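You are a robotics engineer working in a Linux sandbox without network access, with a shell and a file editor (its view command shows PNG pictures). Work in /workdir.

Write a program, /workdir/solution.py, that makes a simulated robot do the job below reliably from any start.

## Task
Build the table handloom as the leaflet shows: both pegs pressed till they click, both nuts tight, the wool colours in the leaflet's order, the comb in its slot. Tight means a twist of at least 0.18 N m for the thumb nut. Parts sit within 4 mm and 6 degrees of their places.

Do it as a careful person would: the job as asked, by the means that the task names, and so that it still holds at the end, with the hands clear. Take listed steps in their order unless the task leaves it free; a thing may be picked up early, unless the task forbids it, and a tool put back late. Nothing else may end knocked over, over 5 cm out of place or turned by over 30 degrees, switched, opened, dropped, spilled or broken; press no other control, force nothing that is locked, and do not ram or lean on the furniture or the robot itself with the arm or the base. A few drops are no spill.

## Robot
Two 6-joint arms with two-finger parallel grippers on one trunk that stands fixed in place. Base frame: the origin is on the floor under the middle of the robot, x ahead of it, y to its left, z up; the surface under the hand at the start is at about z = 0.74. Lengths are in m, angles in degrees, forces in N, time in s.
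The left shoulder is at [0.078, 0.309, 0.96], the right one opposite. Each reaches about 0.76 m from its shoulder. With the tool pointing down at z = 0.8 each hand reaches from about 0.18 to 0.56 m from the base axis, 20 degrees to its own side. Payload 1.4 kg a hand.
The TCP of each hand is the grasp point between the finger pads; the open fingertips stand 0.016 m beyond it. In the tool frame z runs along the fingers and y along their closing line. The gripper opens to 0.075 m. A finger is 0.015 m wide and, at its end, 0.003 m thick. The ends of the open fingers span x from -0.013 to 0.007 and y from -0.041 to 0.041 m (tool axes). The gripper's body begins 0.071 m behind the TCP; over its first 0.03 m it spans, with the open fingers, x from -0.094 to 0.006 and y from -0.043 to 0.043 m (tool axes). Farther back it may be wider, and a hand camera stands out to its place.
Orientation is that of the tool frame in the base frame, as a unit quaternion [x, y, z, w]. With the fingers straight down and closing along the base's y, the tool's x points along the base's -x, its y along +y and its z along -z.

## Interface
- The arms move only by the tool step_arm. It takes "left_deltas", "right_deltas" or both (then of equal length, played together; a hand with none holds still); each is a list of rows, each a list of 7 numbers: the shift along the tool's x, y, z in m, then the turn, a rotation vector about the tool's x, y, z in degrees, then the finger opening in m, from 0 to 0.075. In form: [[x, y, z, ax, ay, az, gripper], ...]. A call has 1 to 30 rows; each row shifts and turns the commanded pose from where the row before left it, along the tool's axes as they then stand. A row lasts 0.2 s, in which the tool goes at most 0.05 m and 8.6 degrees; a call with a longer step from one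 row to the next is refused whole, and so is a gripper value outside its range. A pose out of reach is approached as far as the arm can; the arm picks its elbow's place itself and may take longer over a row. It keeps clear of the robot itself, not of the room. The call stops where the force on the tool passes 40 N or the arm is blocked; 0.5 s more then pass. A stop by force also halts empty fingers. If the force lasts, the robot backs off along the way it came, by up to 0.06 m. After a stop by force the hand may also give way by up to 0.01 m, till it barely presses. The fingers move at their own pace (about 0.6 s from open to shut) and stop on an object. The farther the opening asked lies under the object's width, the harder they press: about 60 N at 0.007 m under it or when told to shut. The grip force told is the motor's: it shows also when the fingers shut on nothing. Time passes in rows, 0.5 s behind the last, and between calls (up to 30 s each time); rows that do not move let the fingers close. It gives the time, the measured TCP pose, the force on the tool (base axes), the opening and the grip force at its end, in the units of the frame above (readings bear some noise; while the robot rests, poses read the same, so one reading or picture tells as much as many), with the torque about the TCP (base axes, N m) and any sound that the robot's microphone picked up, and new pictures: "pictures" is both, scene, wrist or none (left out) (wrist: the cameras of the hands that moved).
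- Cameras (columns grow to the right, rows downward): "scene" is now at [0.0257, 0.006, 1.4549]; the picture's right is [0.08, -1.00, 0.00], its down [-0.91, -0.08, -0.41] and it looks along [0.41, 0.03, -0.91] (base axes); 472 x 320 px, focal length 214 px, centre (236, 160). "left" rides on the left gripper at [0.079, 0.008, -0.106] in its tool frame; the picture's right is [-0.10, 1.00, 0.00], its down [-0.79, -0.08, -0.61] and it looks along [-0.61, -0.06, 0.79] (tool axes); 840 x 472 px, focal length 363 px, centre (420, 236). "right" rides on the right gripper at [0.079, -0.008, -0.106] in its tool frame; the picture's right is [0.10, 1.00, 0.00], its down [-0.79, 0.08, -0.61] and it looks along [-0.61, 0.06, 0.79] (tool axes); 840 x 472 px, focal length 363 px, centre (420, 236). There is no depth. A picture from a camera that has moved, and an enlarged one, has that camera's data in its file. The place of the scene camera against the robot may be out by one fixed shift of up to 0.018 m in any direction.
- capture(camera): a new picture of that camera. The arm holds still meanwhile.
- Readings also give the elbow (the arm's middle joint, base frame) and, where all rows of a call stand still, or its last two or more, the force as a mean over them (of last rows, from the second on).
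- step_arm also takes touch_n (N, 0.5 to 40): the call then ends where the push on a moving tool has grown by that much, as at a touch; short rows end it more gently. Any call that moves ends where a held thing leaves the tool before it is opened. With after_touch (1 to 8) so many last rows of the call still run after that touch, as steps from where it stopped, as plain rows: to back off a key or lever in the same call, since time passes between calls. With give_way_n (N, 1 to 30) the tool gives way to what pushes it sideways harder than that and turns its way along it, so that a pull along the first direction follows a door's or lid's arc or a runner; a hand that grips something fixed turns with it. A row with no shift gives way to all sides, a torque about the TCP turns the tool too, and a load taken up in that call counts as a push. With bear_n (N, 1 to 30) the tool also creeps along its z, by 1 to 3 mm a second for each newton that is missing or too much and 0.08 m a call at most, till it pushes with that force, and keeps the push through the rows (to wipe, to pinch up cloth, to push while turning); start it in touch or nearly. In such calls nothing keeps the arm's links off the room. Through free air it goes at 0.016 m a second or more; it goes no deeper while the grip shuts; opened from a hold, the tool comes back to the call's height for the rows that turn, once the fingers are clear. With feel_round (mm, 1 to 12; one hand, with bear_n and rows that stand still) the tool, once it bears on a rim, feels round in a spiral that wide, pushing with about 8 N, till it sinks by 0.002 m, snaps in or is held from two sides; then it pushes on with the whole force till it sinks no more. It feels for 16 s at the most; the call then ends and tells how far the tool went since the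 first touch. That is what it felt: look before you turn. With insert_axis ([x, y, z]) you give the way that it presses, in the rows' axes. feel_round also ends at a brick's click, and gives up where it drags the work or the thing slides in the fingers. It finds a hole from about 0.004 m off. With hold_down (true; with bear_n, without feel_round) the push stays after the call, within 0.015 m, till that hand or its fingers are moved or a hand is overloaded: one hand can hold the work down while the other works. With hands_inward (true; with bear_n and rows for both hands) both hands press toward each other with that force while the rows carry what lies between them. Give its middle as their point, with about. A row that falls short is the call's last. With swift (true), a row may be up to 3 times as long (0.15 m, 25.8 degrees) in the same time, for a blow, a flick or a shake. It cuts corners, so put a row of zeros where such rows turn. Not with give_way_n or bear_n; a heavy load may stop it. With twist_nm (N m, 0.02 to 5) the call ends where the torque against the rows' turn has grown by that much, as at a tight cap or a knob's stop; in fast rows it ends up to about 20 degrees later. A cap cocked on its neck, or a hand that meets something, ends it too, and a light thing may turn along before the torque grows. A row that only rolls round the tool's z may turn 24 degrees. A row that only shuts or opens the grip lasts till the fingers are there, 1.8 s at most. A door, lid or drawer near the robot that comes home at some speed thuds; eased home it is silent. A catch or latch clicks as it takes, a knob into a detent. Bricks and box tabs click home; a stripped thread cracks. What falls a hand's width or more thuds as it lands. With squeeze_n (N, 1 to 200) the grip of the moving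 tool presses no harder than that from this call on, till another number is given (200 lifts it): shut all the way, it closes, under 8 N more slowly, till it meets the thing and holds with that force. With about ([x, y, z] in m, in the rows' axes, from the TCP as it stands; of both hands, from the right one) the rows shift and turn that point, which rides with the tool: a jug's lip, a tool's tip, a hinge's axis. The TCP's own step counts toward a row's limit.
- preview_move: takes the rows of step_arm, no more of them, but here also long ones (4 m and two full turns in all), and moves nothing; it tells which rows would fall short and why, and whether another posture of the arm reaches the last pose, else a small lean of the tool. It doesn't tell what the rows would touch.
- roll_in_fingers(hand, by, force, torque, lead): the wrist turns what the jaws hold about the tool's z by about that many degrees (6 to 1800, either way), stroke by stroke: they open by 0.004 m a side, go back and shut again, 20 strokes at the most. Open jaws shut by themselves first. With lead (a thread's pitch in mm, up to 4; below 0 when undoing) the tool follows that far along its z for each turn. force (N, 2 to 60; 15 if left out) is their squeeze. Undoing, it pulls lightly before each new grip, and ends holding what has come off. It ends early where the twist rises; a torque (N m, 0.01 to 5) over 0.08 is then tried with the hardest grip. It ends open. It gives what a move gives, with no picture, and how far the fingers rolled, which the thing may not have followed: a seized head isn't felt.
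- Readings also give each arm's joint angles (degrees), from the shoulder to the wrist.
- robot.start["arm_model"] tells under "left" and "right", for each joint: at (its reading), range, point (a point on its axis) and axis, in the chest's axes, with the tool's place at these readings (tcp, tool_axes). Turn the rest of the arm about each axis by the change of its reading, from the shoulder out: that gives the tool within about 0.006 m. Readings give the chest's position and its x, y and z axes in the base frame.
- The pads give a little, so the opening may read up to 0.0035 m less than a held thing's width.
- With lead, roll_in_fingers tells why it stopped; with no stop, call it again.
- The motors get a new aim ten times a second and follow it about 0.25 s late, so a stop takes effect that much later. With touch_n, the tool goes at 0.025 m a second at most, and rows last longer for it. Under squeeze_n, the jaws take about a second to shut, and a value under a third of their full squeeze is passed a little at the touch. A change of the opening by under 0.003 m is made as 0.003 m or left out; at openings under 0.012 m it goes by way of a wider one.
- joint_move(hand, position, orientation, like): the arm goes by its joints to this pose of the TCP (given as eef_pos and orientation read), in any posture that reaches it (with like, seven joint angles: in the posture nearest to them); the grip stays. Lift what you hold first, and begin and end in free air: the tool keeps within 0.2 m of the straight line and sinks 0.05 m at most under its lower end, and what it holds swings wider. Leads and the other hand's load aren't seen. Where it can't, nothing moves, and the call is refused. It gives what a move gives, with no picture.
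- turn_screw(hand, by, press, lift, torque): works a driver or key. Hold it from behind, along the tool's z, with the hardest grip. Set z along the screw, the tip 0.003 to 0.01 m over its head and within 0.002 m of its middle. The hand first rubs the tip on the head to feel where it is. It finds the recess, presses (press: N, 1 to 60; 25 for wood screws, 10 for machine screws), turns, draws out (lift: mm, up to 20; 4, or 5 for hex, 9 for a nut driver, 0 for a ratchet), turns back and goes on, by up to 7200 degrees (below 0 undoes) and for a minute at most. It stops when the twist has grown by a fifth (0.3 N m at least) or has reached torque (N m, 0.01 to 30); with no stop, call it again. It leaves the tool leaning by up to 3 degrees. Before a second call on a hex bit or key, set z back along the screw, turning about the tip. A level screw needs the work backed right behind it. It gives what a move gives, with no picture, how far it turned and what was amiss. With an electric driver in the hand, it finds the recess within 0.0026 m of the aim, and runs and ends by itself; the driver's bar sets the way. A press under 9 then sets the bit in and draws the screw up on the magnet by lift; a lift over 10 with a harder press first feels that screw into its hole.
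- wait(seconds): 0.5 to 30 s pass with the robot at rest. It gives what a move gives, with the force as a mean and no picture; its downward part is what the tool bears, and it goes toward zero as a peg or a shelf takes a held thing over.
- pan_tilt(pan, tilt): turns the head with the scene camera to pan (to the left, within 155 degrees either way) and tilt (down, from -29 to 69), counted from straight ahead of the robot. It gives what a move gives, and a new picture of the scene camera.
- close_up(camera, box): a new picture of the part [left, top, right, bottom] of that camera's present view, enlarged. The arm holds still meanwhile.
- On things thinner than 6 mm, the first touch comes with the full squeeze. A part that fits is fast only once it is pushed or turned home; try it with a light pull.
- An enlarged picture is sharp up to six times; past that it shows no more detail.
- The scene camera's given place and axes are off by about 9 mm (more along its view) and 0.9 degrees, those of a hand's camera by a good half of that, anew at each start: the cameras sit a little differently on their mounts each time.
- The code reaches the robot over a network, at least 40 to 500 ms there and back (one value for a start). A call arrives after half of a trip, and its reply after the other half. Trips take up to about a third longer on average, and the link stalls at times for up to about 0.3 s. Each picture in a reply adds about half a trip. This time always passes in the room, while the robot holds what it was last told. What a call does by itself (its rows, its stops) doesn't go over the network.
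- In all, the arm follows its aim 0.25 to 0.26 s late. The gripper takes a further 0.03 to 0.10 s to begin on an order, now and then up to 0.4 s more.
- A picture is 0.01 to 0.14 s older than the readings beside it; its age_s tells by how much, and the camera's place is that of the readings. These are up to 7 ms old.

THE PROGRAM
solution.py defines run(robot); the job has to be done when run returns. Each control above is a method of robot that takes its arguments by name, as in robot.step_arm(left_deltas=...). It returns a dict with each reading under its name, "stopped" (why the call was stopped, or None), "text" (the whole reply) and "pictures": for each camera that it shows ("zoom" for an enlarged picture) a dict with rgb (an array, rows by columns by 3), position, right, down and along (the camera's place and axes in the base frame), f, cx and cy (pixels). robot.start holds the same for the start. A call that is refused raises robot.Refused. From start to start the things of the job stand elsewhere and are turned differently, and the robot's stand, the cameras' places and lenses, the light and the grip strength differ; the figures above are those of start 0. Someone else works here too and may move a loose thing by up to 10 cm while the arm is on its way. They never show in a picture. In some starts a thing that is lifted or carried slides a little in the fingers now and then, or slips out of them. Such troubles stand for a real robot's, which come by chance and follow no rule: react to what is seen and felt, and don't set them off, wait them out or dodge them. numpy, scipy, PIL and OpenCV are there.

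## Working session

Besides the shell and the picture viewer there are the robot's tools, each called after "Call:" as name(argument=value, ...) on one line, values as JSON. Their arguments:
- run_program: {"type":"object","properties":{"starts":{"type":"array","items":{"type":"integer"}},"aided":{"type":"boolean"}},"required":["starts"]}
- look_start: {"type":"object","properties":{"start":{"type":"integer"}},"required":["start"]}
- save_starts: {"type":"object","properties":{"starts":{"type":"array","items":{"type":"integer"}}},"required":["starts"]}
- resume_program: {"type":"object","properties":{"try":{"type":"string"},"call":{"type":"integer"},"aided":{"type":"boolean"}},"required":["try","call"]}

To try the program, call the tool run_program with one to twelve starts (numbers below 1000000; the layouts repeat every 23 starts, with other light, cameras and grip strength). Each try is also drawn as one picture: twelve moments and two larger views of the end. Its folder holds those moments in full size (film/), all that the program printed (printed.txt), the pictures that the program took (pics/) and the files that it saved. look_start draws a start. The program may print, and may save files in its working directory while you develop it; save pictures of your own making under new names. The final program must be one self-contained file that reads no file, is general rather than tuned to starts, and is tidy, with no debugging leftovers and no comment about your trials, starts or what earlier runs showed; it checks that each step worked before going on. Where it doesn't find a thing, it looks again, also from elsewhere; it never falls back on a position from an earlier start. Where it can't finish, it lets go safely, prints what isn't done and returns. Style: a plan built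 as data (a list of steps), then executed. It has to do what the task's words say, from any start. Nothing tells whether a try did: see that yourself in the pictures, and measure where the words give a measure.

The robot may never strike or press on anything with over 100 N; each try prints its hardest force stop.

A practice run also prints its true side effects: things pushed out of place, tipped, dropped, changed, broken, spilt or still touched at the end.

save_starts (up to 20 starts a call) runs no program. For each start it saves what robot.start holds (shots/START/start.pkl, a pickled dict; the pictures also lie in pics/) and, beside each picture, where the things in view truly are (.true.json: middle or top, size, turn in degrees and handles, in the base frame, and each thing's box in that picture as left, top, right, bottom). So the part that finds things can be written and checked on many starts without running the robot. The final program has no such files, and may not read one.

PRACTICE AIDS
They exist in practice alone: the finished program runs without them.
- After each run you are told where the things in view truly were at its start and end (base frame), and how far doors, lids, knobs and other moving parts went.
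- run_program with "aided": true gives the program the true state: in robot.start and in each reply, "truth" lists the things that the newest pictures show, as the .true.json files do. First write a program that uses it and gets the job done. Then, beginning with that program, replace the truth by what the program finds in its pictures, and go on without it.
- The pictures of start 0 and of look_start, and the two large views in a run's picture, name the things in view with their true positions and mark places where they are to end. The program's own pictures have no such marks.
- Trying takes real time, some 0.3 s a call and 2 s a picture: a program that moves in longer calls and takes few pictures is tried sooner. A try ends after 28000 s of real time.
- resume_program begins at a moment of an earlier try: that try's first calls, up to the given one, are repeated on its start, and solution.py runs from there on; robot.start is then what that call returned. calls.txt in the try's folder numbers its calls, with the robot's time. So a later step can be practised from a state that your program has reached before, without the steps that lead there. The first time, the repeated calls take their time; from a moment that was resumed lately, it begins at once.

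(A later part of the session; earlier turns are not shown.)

```bash
cd /workdir && cat src/65_grips.py src/70_hands.py
```

```text
# ---------------------------------------------------------------- grips

ROUND = [rot(UP * a) @ X for a in np.radians(np.arange(0, 180, 15))]
FLATS = [rot(Y * a) @ X for a in np.radians(np.arange(0, 180, 45))]
BACK = .045   # how far a hand stands back from a grip before it goes in and after it lets go

# Where a part may be pinched: the point, the closing lines, the width there, and how much that grip is disliked.
PINCHES = {
    'upright': [((-.0135, 0, z + .003), [X], .057, .1 * abs(k - 1)) for k, z in enumerate(SEATS)] + [((0, 0, .018), [X], .03, .3)]
               + [((0, 0, z), [Y], .016, abs(z - .11) * 3) for z in (.07, .11, .13, .15)],
    'rail': [((0, y, .007), [X], .0234, abs(y) * 6) for y in (-.054, -.027, 0, .027, .054)]
            + [((0, y, .007), [UP], RAIL, .8) for y in (-.085, .085)],
    'beam': [((0, y, 0), FLATS, .023, abs(y) * 10) for y in (-.085, -.045, 0, .045, .085)],
    'heddle': [((0, y, 0), FLATS, .016, abs(y) * 10) for y in (-.085, -.045, 0, .045, .085)],
    'comb': [((0, 0, z), [X, Y], .018, abs(z - .06) * 10) for z in (.046, .06, .074)] + [((0, 0, .03), [Y], .0435, 0)],
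    'nut': [((0, 0, .014), ROUND, .0292, 0), ((0, 0, .007), ROUND, .0292, 1), ((0, 0, .009), [UP], .018, 1)],
    'peg': [((0, 0, .016), ROUND, .022, 0), ((0, 0, .042), ROUND, .022, .6), ((0, 0, .0245), [UP], .049, 1)],
    'bobbin': [((0, 0, z), ROUND, .022, 0) for z in (.004, .032)] + [((0, 0, .018), [UP], .036, 1)],
}
# Pinches at round ends, which a hand can take from more sides: good enough for laying a part somewhere better.
ENDS = {
    'upright': [((0, 0, POST + .015), ROUND, .006, 1)],
    'rail': [((0, y, .007), ROUND, .032, 1) for y in (-POST_Y, POST_Y)],
    **{kind: [((0, y, 0), [rot(Y * a) @ X for a in np.radians(np.arange(0, 180, 15))], .01, 1) for y in (-.114, .114)]
       for kind in ('beam', 'heddle')},
}
# The turns that leave a part as it is.
HALF = [SAME, turn('z', 180)]
SPUN = [turn('z', a) for a in range(0, 360, 15)]
ROLLED = [T @ turn('y', a) for T in HALF for a in range(0, 360, 45)]
ALIKE = {'upright': [SAME], 'rail': HALF, 'comb': HALF, 'beam': ROLLED, 'heddle': ROLLED, 'nut': SPUN, 'peg': SPUN,
         'bobbin': SPUN + [shift(z=.036) @ turn('x', 180) @ T for T in SPUN]}


class Grips:
    """Ways to hold a part: the tool's poses in its frame, each with the pinched point, the width and a cost."""

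    def __init__(self, G, points, widths, costs):
        self.G, self.points, self.widths, self.costs = (np.array(a, float) for a in (G, points, widths, costs))

    @classmethod
    def at(cls, pinches, depths=((.002, 0), (.008, .15))):
        rows = []
        for point, axes, width, cost in pinches:
            for y in [*axes, *-np.array(axes)]:
                for a in np.radians(np.arange(0, 360, 10)):
                    z = rot(y * a) @ unit(np.cross(y, UP if abs(y[2]) < .9 else X))
                    rows += [(pose(np.c_[np.cross(y, z), y, z], point - z * depth), point, width, cost + extra)
                             for depth, extra in depths]
        return cls(*zip(*rows))

    def __getitem__(self, chosen):
        return Grips(*(a[np.atleast_1d(chosen)] for a in (self.G, self.points, self.widths, self.costs)))

    def __len__(self):
        return len(self.G)

    def off_floor(self, lying, floor):
        """Those that suit the part at this pose, raised so that the fingertips clear the floor."""
        T = lying @ self.G
        tips = T[:, 2, 3] + T[:, 2, 2] * .0155 - np.abs(T[:, 2, 0]) * .008 - np.abs(T[:, 2, 1]) * (self.widths / 2 + .012)
        rise = np.maximum(floor + .0025 - tips, 0)
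        T[:, 2, 3] += rise
        return Grips(inv(lying) @ T, self.points, self.widths, self.costs + 40 * rise)[np.flatnonzero(rise < .0065)]


class Station:
    """Where a hand takes or leaves a part: the poses the part may have there, and the moves it makes from there.

    The fingers need that much play round the part, and 'upright' is the cost of a level hand.
    """

    def __init__(self, bench, part, poses, way, play, upright=0.):
        self.part, self.poses, self.way, self.play, self.upright = part, np.array(poses), way, play, upright
        self.rooms = {}
        self.obstacles = Obstacles(bench.fixtures(part))

    def costs(self, arm, grips):
        """How awkward each grip is for the arm, at each pose."""
        T = self.poses @ grips.G[:, None]
        cost = np.where(T[..., 2, 2] < .3, self.upright * (1 + T[..., 2, 2]), np.inf)
        for W, M in [(SAME, SAME), (SAME, shift(z=-BACK))] + [(W, SAME) for W in self.way]:
            good = np.isfinite(cost)
            cost[good] += arm.strain(W @ T[good] @ M) / 2
        good, skin = np.isfinite(cost), arm.gripper(.075).skin
        skin = skin[skin[:, 2] < -.05]
        skin = np.c_[skin, np.ones(len(skin))][ConvexHull(skin).vertices]
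        cost[good] += np.where((T[good][:, 2] @ skin.T).min(1) < TABLE + .022, np.inf, 0)
        return cost

    def crowding(self, arm, grip, k):
        """How hemmed in the hand is with that grip, at the k-th pose: endless if it would touch something."""
        G, width = grip.G[0], grip.widths[0]
        T = self.poses[k] @ G
        key = arm, (T.round(4) + 0).tobytes(), width
        if key not in self.rooms:
            hand = arm.gripper(min(width + self.play, .075))
            room = .012 if arm.held is self.part or clearance(arm.gripper(width + .006), G, self.part.shape, SAME) > 0 else 0
            for U in [T, T @ shift(z=-BACK / 2), T @ shift(z=-BACK)] + [W @ T for W in self.way]:
                if room > .001:
                    room = self.obstacles.clearance([(hand, U)] + arm.limbs(U)[1:], room, .001)
            self.rooms[key] = (1 - room / .012) ** 2 if room > .001 else np.inf
        return self.rooms[key]

    def ranked(self, arm, grips, costs=None, limit=np.inf):
        """The grips that work here, about the best first: cost, grip and the number of the pose."""
        costs = self.costs(arm, grips) + grips.costs[:, None] if costs is None else costs
        for flat in np.argsort(costs, None)[:min((costs < limit).sum(), 1500)]:
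            i, k = np.unravel_index(flat, costs.shape)
            crowding = self.crowding(arm, grips[i], k)
            if crowding < np.inf:
                yield costs[i, k], crowding, grips[i], k

    def best(self, arm, grips, before=None, limit=np.inf):
        """The best of the grips here, and at the station before if there is one: cost, grip and the number of the pose."""
        costs, best = None, (limit, None, None)
        if before:
            first = before.costs(arm, grips)[:, 0] + grips.costs
            good = np.flatnonzero(np.isfinite(first))
            grips = grips[good]
            costs = self.costs(arm, grips) + first[good, None]
        for cost, crowding, grip, k in self.ranked(arm, grips, costs, limit):
            if cost >= best[0]:
                break
            cost += crowding + (before.crowding(arm, grip, 0) if before else 0)
            if cost < best[0]:
                best = cost, grip, k
        return best


# ---------------------------------------------------------------- handling

class Hands(Bench):
    """Takes parts up, passes them from hand to hand and lets them go."""

    PLAY = .02   # how much wider than a part the fingers open to go round it

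    def __init__(self, robot, kit):
        super().__init__(robot, kit)
        self.grips = {kind: Grips.at(pinches) for kind, pinches in PINCHES.items()}
        self.doubted = set()   # the parts that have been missed in passing
        self.troubles = 0

    def opening(self, arm, part, width, T, play):
        """The opening with which the fingers, going to or from T, keep clearest both of the part and of all else."""
        other = self.other(arm)
        obstacles = Obstacles(self.fixtures(part) + [(other.gripper(), other.T)])
        room = lambda w: obstacles.clearance([(arm.gripper(w), T @ shift(z=-back)) for back in (0, BACK)])
        return float(max(np.minimum(width + np.linspace(play, .007, 5), .075), key=lambda w: min((w - width) / 2, room(w) + .002)))

    def reach(self, arm, part, grip):
        """Brings the open fingers round the part, looking on the way whether it and its neighbours are still there."""
        G, other = grip.G[0], self.other(arm)
        arm.opening = self.opening(arm, part, grip.widths[0], part.T @ G, self.PLAY)
        self.travel(arm, part.T @ G @ shift(z=-BACK))
        planned = part.T
        for back in (BACK, BACK / 2):
            arm.settle(part.T @ G @ shift(z=-back), .002, 2)
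            views = [a.lens.view() for a in ([arm, other] if part.carrier else [arm])]
            match = self.look(views + ([self.head.view(part.points, .05)] if back == BACK else []), part)
            if not match:
                raise Missing(part)
            if norm(gap(planned, part.T)[:3]) > .015:
                raise Trouble(f'the {part.name} has been moved')
            for near in set(self.known) - self.doubted - {part}:
                if not near.fitted and match.misses(near, .35, arm.lens):
                    self.doubted.add(near)
                    raise Missing(near)
        arm.settle(part.T @ G @ shift(z=-BACK / 2), .0015, 2)
        goal = part.T @ G
        arm.exit = [goal @ shift(z=-BACK)]
        self.check(arm, arm.follow([goal], .008, 3., free=False))
        if norm(gap(arm.T, goal)[:3]) > .006:
            raise Trouble(f'the fingers do not go round the {part.name}')
        arm.settle(goal, .0015, 2)

    def pinch(self, arm, part, grip, force=60):
        """Shuts the fingers, and makes sure that they have met the part."""
        opening = arm.opening
        arm.grip(0., squeeze_n=force)
        if abs(arm.width - grip.widths[0] + .001) > .004:
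            arm.grip(opening)
            raise Trouble(f'the fingers have not got the {part.name}')
        arm.grasped, arm.exit = arm.width, []

    def take(self, arm, part, grip):
        """Grips the part, which then rides with the hand, centred and squared by the fingers."""
        self.reach(arm, part, grip)
        self.pinch(arm, part, grip)
        rel = inv(arm.T) @ part.T
        point, across = apply(rel, grip.points[0]), rel[:3, :3] @ grip.G[0, :3, 1]
        rel = nudge(rel, np.r_[-point * Y, np.cross(across, Y)], point)
        part.put(arm, arm.T @ rel, (1.5, .4, 1.5), (.8, 2, .8), point * (1, 0, 1))
        part.leeway = np.c_[spread((5, 0, 5), (0, 10, 0), rel[:3, 3] - point * (1, 0, 1)), part.lengthwise(.012)]
        arm.held, part.grip = part, grip

    def pick(self, arm, part, grip):
        part.source = np.r_[part.middle[:2], part.points[:, 2].min()]
        self.take(arm, part, grip)
        self.check(arm, arm.follow([shift(z=BACK) @ arm.T], .012))
        if not self.look([arm.lens.view()], part):
            raise Missing(part)

    def let_go(self, arm, part):
        """Opens the fingers as far as there is room, and draws the hand back along them."""
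        arm.held, arm.grasped, arm.exit, T = None, 0., [], arm.T
        arm.grip(self.opening(arm, part, arm.width + .001, T, .028))
        self.check(arm, arm.follow([T @ shift(z=-BACK)], .012))

    @staticmethod
    def present_grip(part):
        return Grips([inv(part.rel)], part.grip.points, part.grip.widths, [0])

    def meeting(self, giver, grip, part, offers, space):
        """The best of the offered grips for the other hand to take the part over by: cost, grip and the part's pose.

        The two hands' fingers stay that much space apart.
        """
        taker, rng, best = self.other(giver), np.random.default_rng(self.troubles), (np.inf, None, None)
        first = Obstacles([(giver.gripper(min(grip.widths[0] + play, .075)), grip.G[0] @ shift(z=-back))
                           for play, back in ((0, 0), (self.PLAY, 0), (self.PLAY, BACK))])
        hands = np.tile(SAME, (5000, 1, 1))
        hands[:, :3, :3] = Rotation.random(len(hands), rng).as_matrix()
        hands[:, :3, 3] = rng.uniform((self.edge + .06, -.16, .86), (.54, .16, 1.12), (len(hands), 3))
        strain = giver.strain(hands) + giver.strain(hands @ shift(z=-BACK))
        poses, strain = hands[strain < 1] @ inv(grip.G[0]), (strain + 4 * (hands[:, 2, 3] - .86))[strain < 1]
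        fixtures = Obstacles(self.fixtures(part))
        for cost, offer in offers:
            G, width = offer.G[0], min(offer.widths[0] + self.PLAY, .075)
            if cost >= best[0]:
                break
            if first.clearance([(taker.gripper(width), G @ shift(z=-back)) for back in (0, BACK)], .01, space) < space:
                continue
            total = cost + (strain + taker.strain(poses @ G) + taker.strain(poses @ G @ shift(z=-BACK))) / 2
            for i in np.argsort(total)[:25]:
                if total[i] >= best[0]:
                    break
                a, b = poses[i] @ grip.G[0], poses[i] @ G
                one, two = [(giver.gripper(.075), a)] + giver.limbs(a)[1:], [(taker.gripper(width), b)] + taker.limbs(b)[1:]
                low = min(apply(T, shape.skin)[:, 2].min() for shape, T in one + two)
                if low > TABLE + .06 and min(fixtures.clearance(one + two + [(part.shape, poses[i])], least=.025),
                                             Obstacles(one[1:]).clearance(two), Obstacles(two[1:]).clearance(one)) > .025:
                    best = total[i], offer, poses[i]
        return best

    def offers(self, arm, part, station):
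        """Grips with which this arm could bring the part to the station, the best first."""
        found = itertools.islice(station.ranked(arm, self.grips[part.kind]), 150)
        return sorted(((cost + crowding, grip) for cost, crowding, grip, _ in found), key=lambda f: f[0])

    def hand_over(self, part, station, limit):
        """Passes the part to the other hand, and tells whether there was a way to that costs less than the limit."""
        giver = part.carrier
        taker = self.other(giver)
        offers = self.offers(taker, part, station)
        cost, grip, T = min((self.meeting(giver, self.present_grip(part), part, [(cost + extra, grip) for cost, grip in offers], space)
                             for space, extra in ((.007, 0), (.003, 1))), key=lambda found: found[0])
        if cost < limit:
            self.travel(giver, T @ inv(part.rel))
            self.take(taker, part, grip)
            self.let_go(giver, part)
            if not self.look([arm.lens.view() for arm in self.arms], part):
                raise Missing(part)
        return cost < limit

    def first_grip(self, part, T, station, passing=False, play=PLAY, grips=None):
        """Cost, arm and grip for picking the part up at T, so that it gets to the station in that hand or by passing it on."""
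        source = Station(self, part, [T], [shift(z=BACK)], play)
        grips, best = (grips or self.grips[part.kind]).off_floor(T, apply(T, part.shape.skin)[:, 2].min()), (np.inf, None, None)
        for arm in self.arms:
            cost, grip, _ = station.best(arm, grips, source, best[0])
            if grip:
                best = cost, arm, grip
        for arm in self.arms if passing and best[0] > 2.5 else []:
            offers = self.offers(self.other(arm), part, station)
            for cost, crowding, grip, _ in itertools.islice(source.ranked(arm, grips), 25):
                if offers and 1.5 + cost + crowding + offers[0][0] < best[0]:
                    cost += 1.5 + crowding + self.meeting(arm, grip, part, offers, .004 if part.kind in SMALL else .008)[0]
                    if cost < best[0]:
                        best = cost, arm, grip
        return best

    # Setting parts down on the way

    def deck_spots(self):
        return apply(self.base.T, [(-.056, y, DECK) for y in (-.046, .046)])

    def table_spots(self, part):
        """Where the part was picked up, and places near it where the cloth is bare."""
        grid, size = self.survey.grid(.01, TABLE), int(200 * part.shape.radius) + 3
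        bare = cv2.erode(self.survey.cloth(grid).astype(np.uint8), np.ones((size, size), np.uint8), borderValue=0) > 0
        spots = grid[::4, ::4][(bare & (grid[..., 0] > self.edge + .06))[::4, ::4]]
        return [part.source, *spots[np.argsort(np.linalg.norm(spots - part.middle, axis=1))[:12]]]

    def lying(self, part, spots, ways=None):
        """The free poses in which the part can be laid on these spots, in so many of the ways that it may lie."""
        poses = []
        for R, period in RESTS[part.kind][1][:ways]:
            x, y, _ = apply(R, part.shape.middle)
            rest = shift(-x, -y, -apply(R, part.shape.skin)[:, 2].min()) @ R
            poses += [shift(*spot) @ T @ rest for spot in spots for T in (SPUN[::2] if period else [SAME])]
        others = Obstacles(self.fixtures(part, self.base))
        return [T for T in poses if others.clearance([(part.shape, T)], .01, .008) > .008]

    def halt(self, part, poses):
        """A station for setting the part down in one of these poses."""
        return Station(self, part, np.reshape([T @ U for T in poses for U in ALIKE[part.kind][::2]], (-1, 4, 4)), [shift(z=.03)], .012)

    def set_down(self, part, station):
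        """Puts the held part down at the station, and tells whether the hand could reach there."""
        arm = part.carrier
        _, grip, k = station.best(arm, self.present_grip(part))
        if grip:
            T = station.poses[k]
            self.travel(arm, shift(z=.03) @ T @ inv(part.rel))
            self.look([arm.lens.view()])
            arm.settle(shift(z=.01) @ T @ inv(part.rel), .0015, 3)
            self.check(arm, arm.follow([shift(z=-.002) @ T @ inv(part.rel)], .004, 2., free=False))
            part.lay(shift(*part.T[:2, 3] - T[:2, 3]) @ T, 3, 3)
            self.let_go(arm, part)
        return bool(grip)

    def put_away(self, part):
        if not any(self.set_down(part, self.halt(part, self.lying(part, self.table_spots(part), ways))) for ways in (1, None)):
            raise Trouble(f'the {part.name} cannot be put down')

    # Getting a part to its station

    def first_move(self, part, T, station):
        """Cost, arm, grip and halt for picking the part up at T. A small part may be stood on the base, to be taken anew."""
        move = *self.first_grip(part, T, station, part.kind not in SMALL), None
        if part.kind in SMALL and move[0] > 3.5 and not self.stands_on_deck(part, T):
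            deck = self.halt(part, self.lying(part, self.deck_spots(), 1))
            move = min(move, (*self.first_grip(part, T, deck), deck), key=lambda m: m[0])
        return move

    def stands_on_deck(self, part, T):
        return any((T @ U)[2, 2] > .9 and norm((T @ U)[:3, 3] - spot) < .015 for U in ALIKE[part.kind] for spot in self.deck_spots())

    def turning_move(self, part, station):
        """The like for a part that lies the wrong way or in a tight place: its halt is to lay it where there is a move from."""
        part.source = np.r_[part.middle[:2], part.points[:, 2].min()]
        grips = Grips.at(PINCHES[part.kind] + ENDS.get(part.kind, []))
        first = lambda poses: self.first_grip(part, part.T, self.halt(part, poses), play=.009, grips=grips)
        for spot in [*self.table_spots(part)[::2], *self.deck_spots()]:
            useful = (T for T in self.lying(part, [spot]) if first([T])[0] < 4 and self.first_move(part, T, station)[0] < 5)
            poses = list(itertools.islice(useful, 3))
            if poses:
                return *first(poses), self.halt(part, poses)
        return np.inf, None, None, None

    def best_move(self, part, station):
        """The first move for a lying part; the more roundabout ways are tried only where the plain ones are poor."""
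        moves, small = [self.first_move(part, part.T, station)], part.kind in SMALL
        if small and moves[0][0] > 4:
            moves.append((*self.first_grip(part, part.T, station, True), None))
        if all(move[0] > (5 if small else 9) for move in moves):
            moves.append(self.turning_move(part, station))
        return min(moves, key=lambda move: move[0])

    def fetch(self, part, station):
        """Gets the part into a hand that can bring it to the station, and tells in which of the poses there."""
        for _ in range(5):
            halt = None
            if not part.carrier:
                _, arm, grip, halt = self.best_move(part, station)
                if not grip:
                    break
                self.pick(arm, part, grip)
            cost, _, k = station.best(part.carrier, self.present_grip(part))
            if cost > 4 and (halt and self.set_down(part, halt) or self.hand_over(part, station, cost - 1.5)):
                continue
            if cost < np.inf:
                return k
            self.put_away(part)
        raise Trouble(f'no hand can bring the {part.name} to its place')
```

```bash
cd /workdir && cat src/75_fitter.py src/90_plan.py
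```

```text
# ---------------------------------------------------------------- steering parts home

class Fitter(Hands):
    """Steers a held part into its place by sight: its own hand's camera, the other hand's and the head's."""

    def __init__(self, robot, kit):
        super().__init__(robot, kit)
        self.placed = {}    # the fitted parts, by the names of their places
        self.job = None     # the part that is on its way in, the name of its place and its goal
        self.focus = None   # the point that the cameras attend to

    def views(self, part):
        near = [arm for arm in self.arms if norm(arm.T[:3, 3] - self.focus) < .3]
        return [arm.lens.view(self.focus[None], .1) for arm in near] + [self.head.view(np.vstack([part.points, self.focus]))]

    def offset(self, part, goal):
        """Looks, and tells how far the part is from its goal."""
        match = self.look(self.views(part), part)
        if not match:
            raise Missing(part)
        counts, shares = np.transpose([match.share(p) for p in (self.base, *self.placed.values())])
        if counts @ shares < max(15, .5 * counts.sum()):
            raise Missing(self.base)
        return gap(goal(), part.T)

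    def align(self, part, goal, way, within=.0006, tries=3):
        """Steers the held part to its goal, shifted by the way."""
        for nth in range(tries + 1):
            e = self.offset(part, goal) - np.r_[way, 0, 0, 0]
            if nth == tries or norm(e[:2]) < 1.4 * within and abs(e[2]) < 3 * within and norm(e[3:]) < 20 * within:
                break
            self.check(part.carrier, part.carrier.settle(shift(*way) @ goal() @ inv(part.rel), within, 6, part.rel))
        if norm(e[:3]) > .006:
            raise Trouble(f'the {part.name} cannot be brought over its place')

    def enter(self, part, goal, rim, depth):
        """Lowers the held part by that depth past the rim. Where it lands on the rim, it is eased across to the hole."""
        arm, trim = part.carrier, np.zeros(6)
        self.check(arm, arm.follow([shift(z=rim - depth) @ goal() @ inv(part.rel)], .002, 1., free=False))
        for force in np.minimum(.6 * np.arange(1, 10), 3):
            e = self.offset(part, goal)
            if e[2] < rim - .6 * depth:
                return True
            if norm(e[:2]) > .005:
                break
            trim -= e * (1, 1, 0, .5, .5, .5)
            T = shift(z=e[2] - .002) @ goal()
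            self.check(arm, arm.press(nudge(T, trim) @ inv(part.rel), T[:3, 3], -UP * force, .004))
        self.check(arm, arm.follow([shift(z=rim + .008) @ goal() @ inv(part.rel)], .006, 2., free=False))
        return False

    def insert(self, part, goal, rim, depth=.005):
        self.align(part, goal, UP * (rim + .008), .0015, 1)
        for _ in range(4):
            self.align(part, goal, UP * (rim + .003))
            if self.enter(part, goal, rim, depth):
                return
        raise Trouble(f'the {part.name} does not go in')

    def work_in(self, part, goal, rim):
        """Lowers the held part on to a rim that is too close a fit to be steered past, and sways it there till it sinks."""
        arm, phase = part.carrier, np.arange(1, 25) * np.pi / 6
        sway = np.c_[1.4 * np.sin(phase), .8 * np.sin(phase / 2 + .5) * np.sin(phase / 4), -np.ones(24)] @ self.base.T[:3, :3].T
        self.check(arm, arm.follow([goal() @ inv(part.rel)], .004, 1., free=False))
        for force in (1.3, 1.8, 2.4, 2.8, 3.2, 3.2):
            height = self.offset(part, goal)[2]
            if height < rim / 2:
                break
            T = shift(z=min(height, rim) - .002) @ goal()
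            self.check(arm, arm.press(T @ inv(part.rel), T[:3, 3], force * sway, .004))

    def lower(self, part, goal, forces, click=False, slack=.002):
        """Brings the held part down to its goal, pressing with these forces in turn till it is there, or till it clicks.

        It may stay short of it by the slack, from where it slides home by itself.
        """
        arm = part.carrier
        self.check(arm, arm.follow([goal() @ inv(part.rel)], .004, 1., free=False))
        for force in forces:
            reply = arm.press(shift(z=gap(goal(), part.T)[2]) @ goal() @ inv(part.rel), part.T[:3, 3], -UP * force)
            self.check(arm, reply)
            clicked = click and re.search('heard.*(snap|click)', reply['text'])
            short = 0 if clicked else self.offset(part, goal)[2]
            if clicked or short < .0013 and not click:
                break
        self.check(arm, arm.follow([arm.T], .01, 2., free=False))
        if short > slack:
            raise Trouble(f'the {part.name} does not go home')

    def loose(self, kind, colour=None):
        """The part of that kind to be fitted next."""
        parts = [part for part in self.parts if part.kind == kind and not part.fitted and colour in (None, part.colour)]
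        seen = [part for part in parts if part in self.known]
        if not seen:
            raise Missing(parts[0])
        return min(seen, key=lambda part: (not part.carrier, norm(part.middle - self.base.middle)))

    @contextlib.contextmanager
    def placing(self, name, part, place, way, upright=1., focus=(0, 0, 0), drop=0.):
        """Fetches the part, carries it to the start of its way in and sets the other hand to watch.

        Yields the part's goal. Once the caller has seated it there, lets go; it may then slide down by the drop.
        """
        alike, way = ALIKE[part.kind], [shift(*self.base.T[:3, :3] @ w) for w in way]
        station = Station(self, part, [shift(z=drop) @ place() @ T for T in alike], way, .012, upright)
        turned = alike[self.fetch(part, station)]
        arm, goal = part.carrier, lambda: shift(z=drop) @ place() @ turned
        coming = [W @ goal() @ inv(part.rel) for W in [*way, SAME]]
        self.travel(arm, shift(z=.005) @ coming[0])
        self.job = part, name, lambda: place() @ turned
        self.focus = apply(way[-1] @ shift(z=drop) @ place(), np.multiply(focus, (1, -arm.sign, 1)))
        self.watch(self.other(arm), self.focus, (coming[-1] @ arm.lens.rel)[:3, 3], [coming[-1] @ shift(z=-BACK)] + coming)
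        try:
            yield goal
        except Trouble:
            offset = gap(goal(), part.T)[:2]
            nearest = np.argmin([norm(W[:2, 3] - offset) for W in way])
            arm.exit = [W @ goal() @ inv(part.rel) for W in way[nearest::-1]]
            raise
        part.put(self.base, shift(z=-drop) @ part.T, 1, 1)
        self.let_go(arm, part)
        if not self.confirm():
            raise Trouble(f'the {part.name} has not stayed in its place')

    def confirm(self):
        """Looks for the part of the job at its goal. If it sits there, it counts as fitted from now on."""
        part, name, goal = self.job
        rod = part.kind in ('beam', 'heddle')
        part.put(self.base, goal(), 1, (.6, 6 if rod else .6, .6))
        part.leeway = spread((1.5, 1.5, 5), (2, 15 if rod else 2, 1))
        if not self.look(self.views(part), part):
            part.lose()
            return False
        e = gap(goal(), part.T)
        if norm(e[:3]) > .0037 or norm(e[3:] - rod * (e[3:] @ part.T[:3, 1]) * part.T[:3, 1]) > .07:
            return False
        part.put(self.base, part.T, *SETTLED.get(part.kind, (0, 0)))
        part.fitted, self.placed[name], self.job = True, part, None
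        return True


# ---------------------------------------------------------------- the plan

LEFT, RIGHT = 1, -1
WOOLS = ['red', 'blue', 'cream', 'green', 'yellow', 'black']   # the leaflet's order, from left to right
TRIES = 8

# The parts, in the order in which they are looked for: what is most easily told from the rest comes first.
KIT = [('base',), ('heddle',), *[('bobbin', colour) for colour in ('red', 'blue', 'green', 'yellow', 'black', 'cream')],
       *[(kind,) for kind in ('beam', 'beam', 'rail', 'upright', 'upright', 'comb', 'nut', 'nut', 'peg', 'peg')]]

PLAN = [
    ('take_stock',), ('know_hands',), ('draw_base',),
    ('stand_upright', LEFT), ('stand_upright', RIGHT),
    ('press_peg', LEFT), ('press_peg', RIGHT),
    ('hang_rod', 'beam', 0), ('hang_rod', 'heddle', 1), ('hang_rod', 'beam', 2),
    ('lay_rail',),
    ('set_nut', RIGHT), ('tighten_nut', RIGHT), ('set_nut', LEFT), ('tighten_nut', LEFT),
    *[('set_bobbin', colour, pin) for pin, colour in enumerate(WOOLS)],
    ('slot_comb',),
    ('inspect',),
]


def run(robot):
    builder = Builder(robot, KIT)
    for nth, step in enumerate(PLAN):
        try:
            builder.carry_out(*step)
        except Exception as trouble:
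            builder.stand_down()
            print(f'Stopped: {trouble}. Not done:', *(' '.join(map(str, rest)) + ';' for rest in PLAN[nth:]))
            return
    print('The loom is built.')
```

```bash
cd /workdir && cat src/80_builder.py
```

```text
# ---------------------------------------------------------------- the steps

class Builder(Fitter):
    """The steps of the job. A side is 1 for left and -1 for right."""

    def know_hands(self):
        for arm in self.arms:
            self.know_hand(arm)
        if len(self.known) < len(self.parts):
            self.search()

    # The base

    def parking(self):
        """A pose for the base on bare cloth, square to the robot and near enough for both hands to work from above."""
        survey, base, step = self.survey, self.base, .003
        grid, back = survey.grid(step, TABLE), inv(self.base.T)
        under = base.shape.hides(apply(back, grid.reshape(-1, 3) + UP * .001), (back @ self.head.T)[:3, 3], .008)
        free = cv2.medianBlur((survey.cloth(grid) | under.reshape(grid.shape[:2])).astype(np.uint8), 5)
        nearest = min(part.middle[0] for part in self.known)
        for margin in (.025, .012, .004):
            size = (2 * (np.array([.078 + .012, .132 + margin]) / step).astype(int) + 1)
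            spots = grid[(cv2.erode(free, np.ones(size, np.uint8), borderValue=0) > 0) & (grid[..., 0] > max(nearest, .375))]
            if len(spots) and spots[:, 0].min() < .47:
                return shift(*spots[np.argmin(spots[:, 0] + .4 * np.abs(spots[:, 1]))])
        raise Trouble('there is no room for the base within reach')

    def pin_grips(self, end):
        """Grips on the base's two pins that both hands can keep on its way to that pose."""
        grips = []
        for arm in self.arms:
            stations = [Station(self, self.base, [T], [], self.PLAY, .3) for T in (self.base.T, end)]
            pin = Grips.at([((PEG_X, arm.sign * PEG_Y, .048), ROUND, .0078, 0)]).off_floor(self.base.T, TABLE + DECK)
            skin = arm.gripper(.03).skin
            pin = pin[np.flatnonzero((arm.sign * (pin.G[:, 1] @ np.c_[skin, np.ones(len(skin))].T)).min(1) > .015)]
            grips.append(stations[1].best(arm, pin, stations[0], 4.)[1])
        return grips

    def both(self, paths):
        """Moves both hands at once, through as many poses each."""
        reply = run_rows(self.robot, **{arm.side + '_deltas': arm.rows([arm.reading_for(T) for T in path], .05, 8.5)
                                        for arm, path in zip(self.arms, paths)})
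        for arm in self.arms:
            arm.after(reply)
        for arm in self.arms:
            self.check(arm, reply)

    def slide_base(self, goal):
        """With a hand on each pin, slides the base to the goal, and eases off again."""
        base = self.base
        holds, aim = [inv(base.T) @ arm.T for arm in self.arms], base.T
        for _ in range(3):
            way = gap(base.T, goal) * (1, 1, 0, 0, 0, 1)
            if norm(way[:2]) > .004 or abs(way[5]) > .02:
                path = between(aim, nudge(aim, way), .012, 2)[:30]
                self.both([[T @ G for T in path] for G in holds])
                left, right = (apply(arm.T @ inv(G), (PEG_X, arm.sign * PEG_Y, 0)) for arm, G in zip(self.arms, holds))
                x, y, _ = left - right
                base.lay(shift(*(left + right)[:2] / 2, TABLE) @ turn('z', np.degrees(np.arctan2(-x, y))) @ shift(-PEG_X), 3, 2)
                aim = path[-1]
        self.both([[nudge(aim @ G, gap(aim @ G, arm.T) * k) for k in (.3, .6, .9)] for arm, G in zip(self.arms, holds)])

    def draw_base(self):
        """Brings the base to where both hands reach all of the loom."""
        base, goal = self.base, self.parking()
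        for _ in range(5):
            way = gap(base.T, goal) * (1, 1, 0, 0, 0, 1)
            if norm(way[:2]) < .015 and abs(way[5]) < .09:
                return
            for share in (1, .6, .3):
                end = nudge(base.T, way * share)
                grips = self.pin_grips(end)
                if all(grips):
                    break
            else:
                raise Trouble('the base cannot be reached')
            for arm, grip in zip(self.arms, grips):
                self.reach(arm, base, grip)
                self.pinch(arm, base, grip, 30)
            self.slide_base(end)
            for arm in self.arms:
                self.let_go(arm, base)
            if not self.look([arm.lens.view() for arm in self.arms], base):
                raise Missing(base)
            base.lay(base.T, 1, .7)
        raise Trouble('the base does not come along')

    # The parts

    def span(self, point):
        """The pose of something that reaches from this point of one upright to that of the other."""
        left, right = (apply(self.placed['upright', side].T, point) for side in (1, -1))
        y = unit(left - right)
        x = unit(np.cross(y, UP))
        return pose(np.c_[x, y, np.cross(x, y)], (left + right) / 2)

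    def stand_upright(self, side):
        part, place = self.loose('upright'), lambda: self.base.T @ shift(POST_X, side * POST_Y, FOOT)
        with self.placing(('upright', side), part, place, [(0, 0, .045)]) as goal:
            self.insert(part, goal, DECK - FOOT)
            self.lower(part, goal, (2, 4, 7))

    def press_peg(self, side):
        part, place = self.loose('peg'), lambda: self.base.T @ shift(PEG_X, side * PEG_Y, DECK)
        with self.placing(('peg', side), part, place, [(0, 0, .035)], upright=10) as goal:
            self.insert(part, goal, .018)
            self.lower(part, goal, (4, 8, 14, 20, 28), click=True, slack=.0013)

    def hang_rod(self, kind, level):
        part, place = self.loose(kind), lambda: self.span((SEAT_X, 0, SEATS[level] + .005))
        way = np.array([(-.045, 0, .05), (-.033, 0, .02), (0, 0, .02)])
        with self.placing(('rod', level), part, place, way, focus=(0, .1, 0)) as goal:
            self.align(part, goal, self.base.T[:3, :3] @ way[0], .0015, 2)
            for w in way[1:] @ self.base.T[:3, :3].T:
                self.check(part.carrier, part.carrier.follow([shift(*w) @ goal() @ inv(part.rel)], .008, 2.))
                self.align(part, goal, w, .0009)
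            self.lower(part, goal, (1, 2, 3))

    def lay_rail(self):
        part, place = self.loose('rail'), lambda: self.span((0, 0, POST))
        with self.placing(('rail', 0), part, place, [(0, 0, .043)], focus=(0, POST_Y, 0)) as goal:
            self.insert(part, goal, STUD)
            self.lower(part, goal, (2, 4, 7))

    def nut_seat(self, side):
        return self.placed['upright', side].T @ shift(z=POST + RAIL)

    def set_nut(self, side):
        part, place = self.loose('nut'), lambda: self.nut_seat(side) @ shift(z=THREAD)
        with self.placing(('nut', side), part, place, [(0, 0, .022)]) as goal:
            self.insert(part, goal, STUD - RAIL - THREAD, .004)
            self.lower(part, goal, (1, 2, 4))

    def set_bobbin(self, colour, pin):
        part, rail = self.loose('bobbin', colour), self.placed['rail', 0]
        place = lambda: rail.T @ shift(0, PIN_Y[pin] * np.sign(rail.rel[1, 1]), RAIL)
        with self.placing(('bobbin', pin), part, place, [(0, 0, .032)], drop=.01) as goal:
            self.insert(part, goal, .016)
            self.lower(part, goal, (.5, 1.5, 3), slack=.009)

    def slot_comb(self):
        part, place = self.loose('comb'), lambda: self.base.T @ shift(SLOT_X, 0, DECK - SLOT)
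        with self.placing(('comb', 0), part, place, [(0, 0, SLOT + .018)]) as goal:
            self.insert(part, goal, SLOT)
            self.work_in(part, goal, SPINE)
            self.lower(part, goal, (1.5, 3, 6))

    # Turning a nut

    def nut_grip(self, arm, nut, seat):
        """A grip from which the hand can turn the nut, and by how many degrees."""
        grips = Grips.at([((0, 0, .019), ROUND, .0292, 0)], [(.002, 0)])
        for stroke in (96, 64, 40):
            way = [shift(z=THREAD) @ seat @ turn('z', -a) @ inv(seat) for a in np.linspace(0, stroke, 4)]
            grip = Station(self, nut, [seat], way, .012, 12).best(arm, grips, limit=4.)[1]
            if grip:
                return grip.G[0], stroke
        raise Trouble('the nut cannot be reached')

    def wring(self, arm, hand):
        """Turns the snug nut on with a hard grip, little by little, and tells whether its twist has become high enough."""
        idle, twists = arm.torque[2], [0.]
        arm.grip(0., squeeze_n=60)
        for degrees in range(3, 52, 3):
            arm.send(arm.rows([arm.reading_for(hand(degrees))], .02, 1.5) + arm.still(2))
            twists.append(arm.torque[2] - idle)
            if min(twists[-2:]) > 2 * TIGHT:
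                break
        arm.follow([arm.T], free=False)
        return sorted(twists)[-2] > 1.6 * TIGHT

    def tighten_nut(self, side):
        """Runs the nut down its stud stroke by stroke, then tightens it."""
        nut, arm, seat = self.placed['nut', side], self.arms[side < 0], lambda: self.nut_seat(side)
        G, stroke = self.nut_grip(arm, nut, seat())
        hand = lambda degrees: seat() @ shift(z=height) @ turn('z', -degrees) @ G
        height, angles, snug = gap(seat(), nut.T)[2], np.arange(8, stroke + 1, 8), False
        self.focus, arm.opening = seat()[:3, 3], .041
        self.travel(self.other(arm), self.other(arm).home)
        self.travel(arm, hand(0) @ shift(z=-BACK))
        nut.put(self.base, nut.T, (.4, .4, 1), (.4, .4, 0))
        self.offset(nut, seat)
        arm.settle(hand(0) @ shift(z=-BACK / 2), .001, 3)
        arm.exit = [hand(0) @ shift(z=-BACK)]
        for nth in range(int(360 / stroke * 10)):
            self.check(arm, arm.settle(hand(0), .001, 2))
            if snug or nth % 3 == 0:
                height = max(self.offset(nut, seat)[2], 0)
                arm.settle(hand(0), .001, 2)
            if snug and height < .4 * THREAD and self.wring(arm, hand):
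                nut.put(self.base, nut.T, 0, 0)
                return self.let_go(arm, nut)
            # till the thread has caught, the nut is pressed down lightly as it turns
            pushes = 3 * (height > THREAD - .0006) * np.sin(np.pi * angles / stroke) ** 2
            path = [arm.pressing(hand(a), nut.T[:3, 3], -UP * push) for a, push in zip(angles, pushes)]
            if not snug:
                arm.opening = 0.
                snug = bool(arm.send(arm.still(2) + arm.rows(path, .02, 8.5) + arm.still(), squeeze_n=20, twist_nm=.15)['stopped'])
                height = max(height - PITCH * stroke / 360, 0)
            else:
                snug = False
            turned = angle((inv(seat()) @ arm.T @ inv(G))[:3, 0], X)
            arm.opening = .041
            arm.send(arm.still() + arm.rows([arm.reading_for(hand(a)) for a in [*angles[angles < turned][::-1], 0]], .02, 8.5))
        raise Trouble('the nut does not come tight')

    # After a trouble, and at the end

    def still_holds(self, arm):
        """Whether the part is in the fingers. If it has moved in them, it is sought anew, and if it cannot be made out, put down."""
        part = arm.held
        leeway = part.leeway
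        for factor in (1, 2, 3.5):
            part.leeway = leeway * factor
            seen = self.look([arm.lens.view(), self.head.view(part.points, .04)], part)
            part.leeway = leeway
            if seen:
                return True
        return False

    def free_hand(self, arm):
        """Draws the hand back from where it was working, with its part if it still has that."""
        part = arm.held
        if part:
            arm.send(arm.still(4))
        if part and not arm.holding:
            arm.held, arm.grasped = None, 0.
            part.lose()
        elif arm.grasped and not part:
            self.let_go(arm, self.base)
        if not arm.held and arm.opening == 0:
            arm.grip(min(arm.width + .012, .075))
        arm.follow([arm.T] + arm.exit, .008, 3., free=False)
        arm.exit = []

    def recover(self, trouble):
        """Frees the hands and finds out anew where things are, so that the step can be tried again."""
        self.troubles += 1
        for arm in self.arms:
            self.free_hand(arm)
        missed = getattr(trouble, 'part', None)
        for arm in self.arms:
            if arm.held and missed is not self.base and self.still_holds(arm):
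                return self.travel(self.other(arm), self.other(arm).home)
            if arm.held:
                self.put_away(arm.held)
        if self.base.rel is None or self.job and self.confirm():
            return
        if missed and missed is not self.base and not missed.fitted:
            missed.lose()
        self.job = None
        self.search()

    def inspect(self):
        """With the hands clear, looks whether all parts are still in their places."""
        for arm in self.arms:
            self.travel(arm, arm.home)
        match = self.match([self.head.view(np.vstack([part.points for part in self.placed.values()]))])
        for part in self.placed.values():
            if match.misses(part, .3):
                raise Trouble(f'the {part.name} has left its place')

    def stand_down(self):
        """Puts down what the hands hold, and takes them out of the way."""
        for arm in self.arms:
                self.free_hand(arm)
                if arm.held:
                    self.put_away(arm.held)
        for arm in self.arms:
                if not arm.held:
                    self.travel(arm, arm.home)

    def carry_out(self, step, *arguments):
        """Does one step of the plan, trying again after a trouble."""
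        count = len(self.placed)
        for tries_left in range(TRIES, 0, -1):
            try:
                return getattr(self, step)(*arguments)
            except Exception as trouble:
                if tries_left == 1:
                    raise
                    self.recover(trouble)
            if len(self.placed) > count:
                return
```

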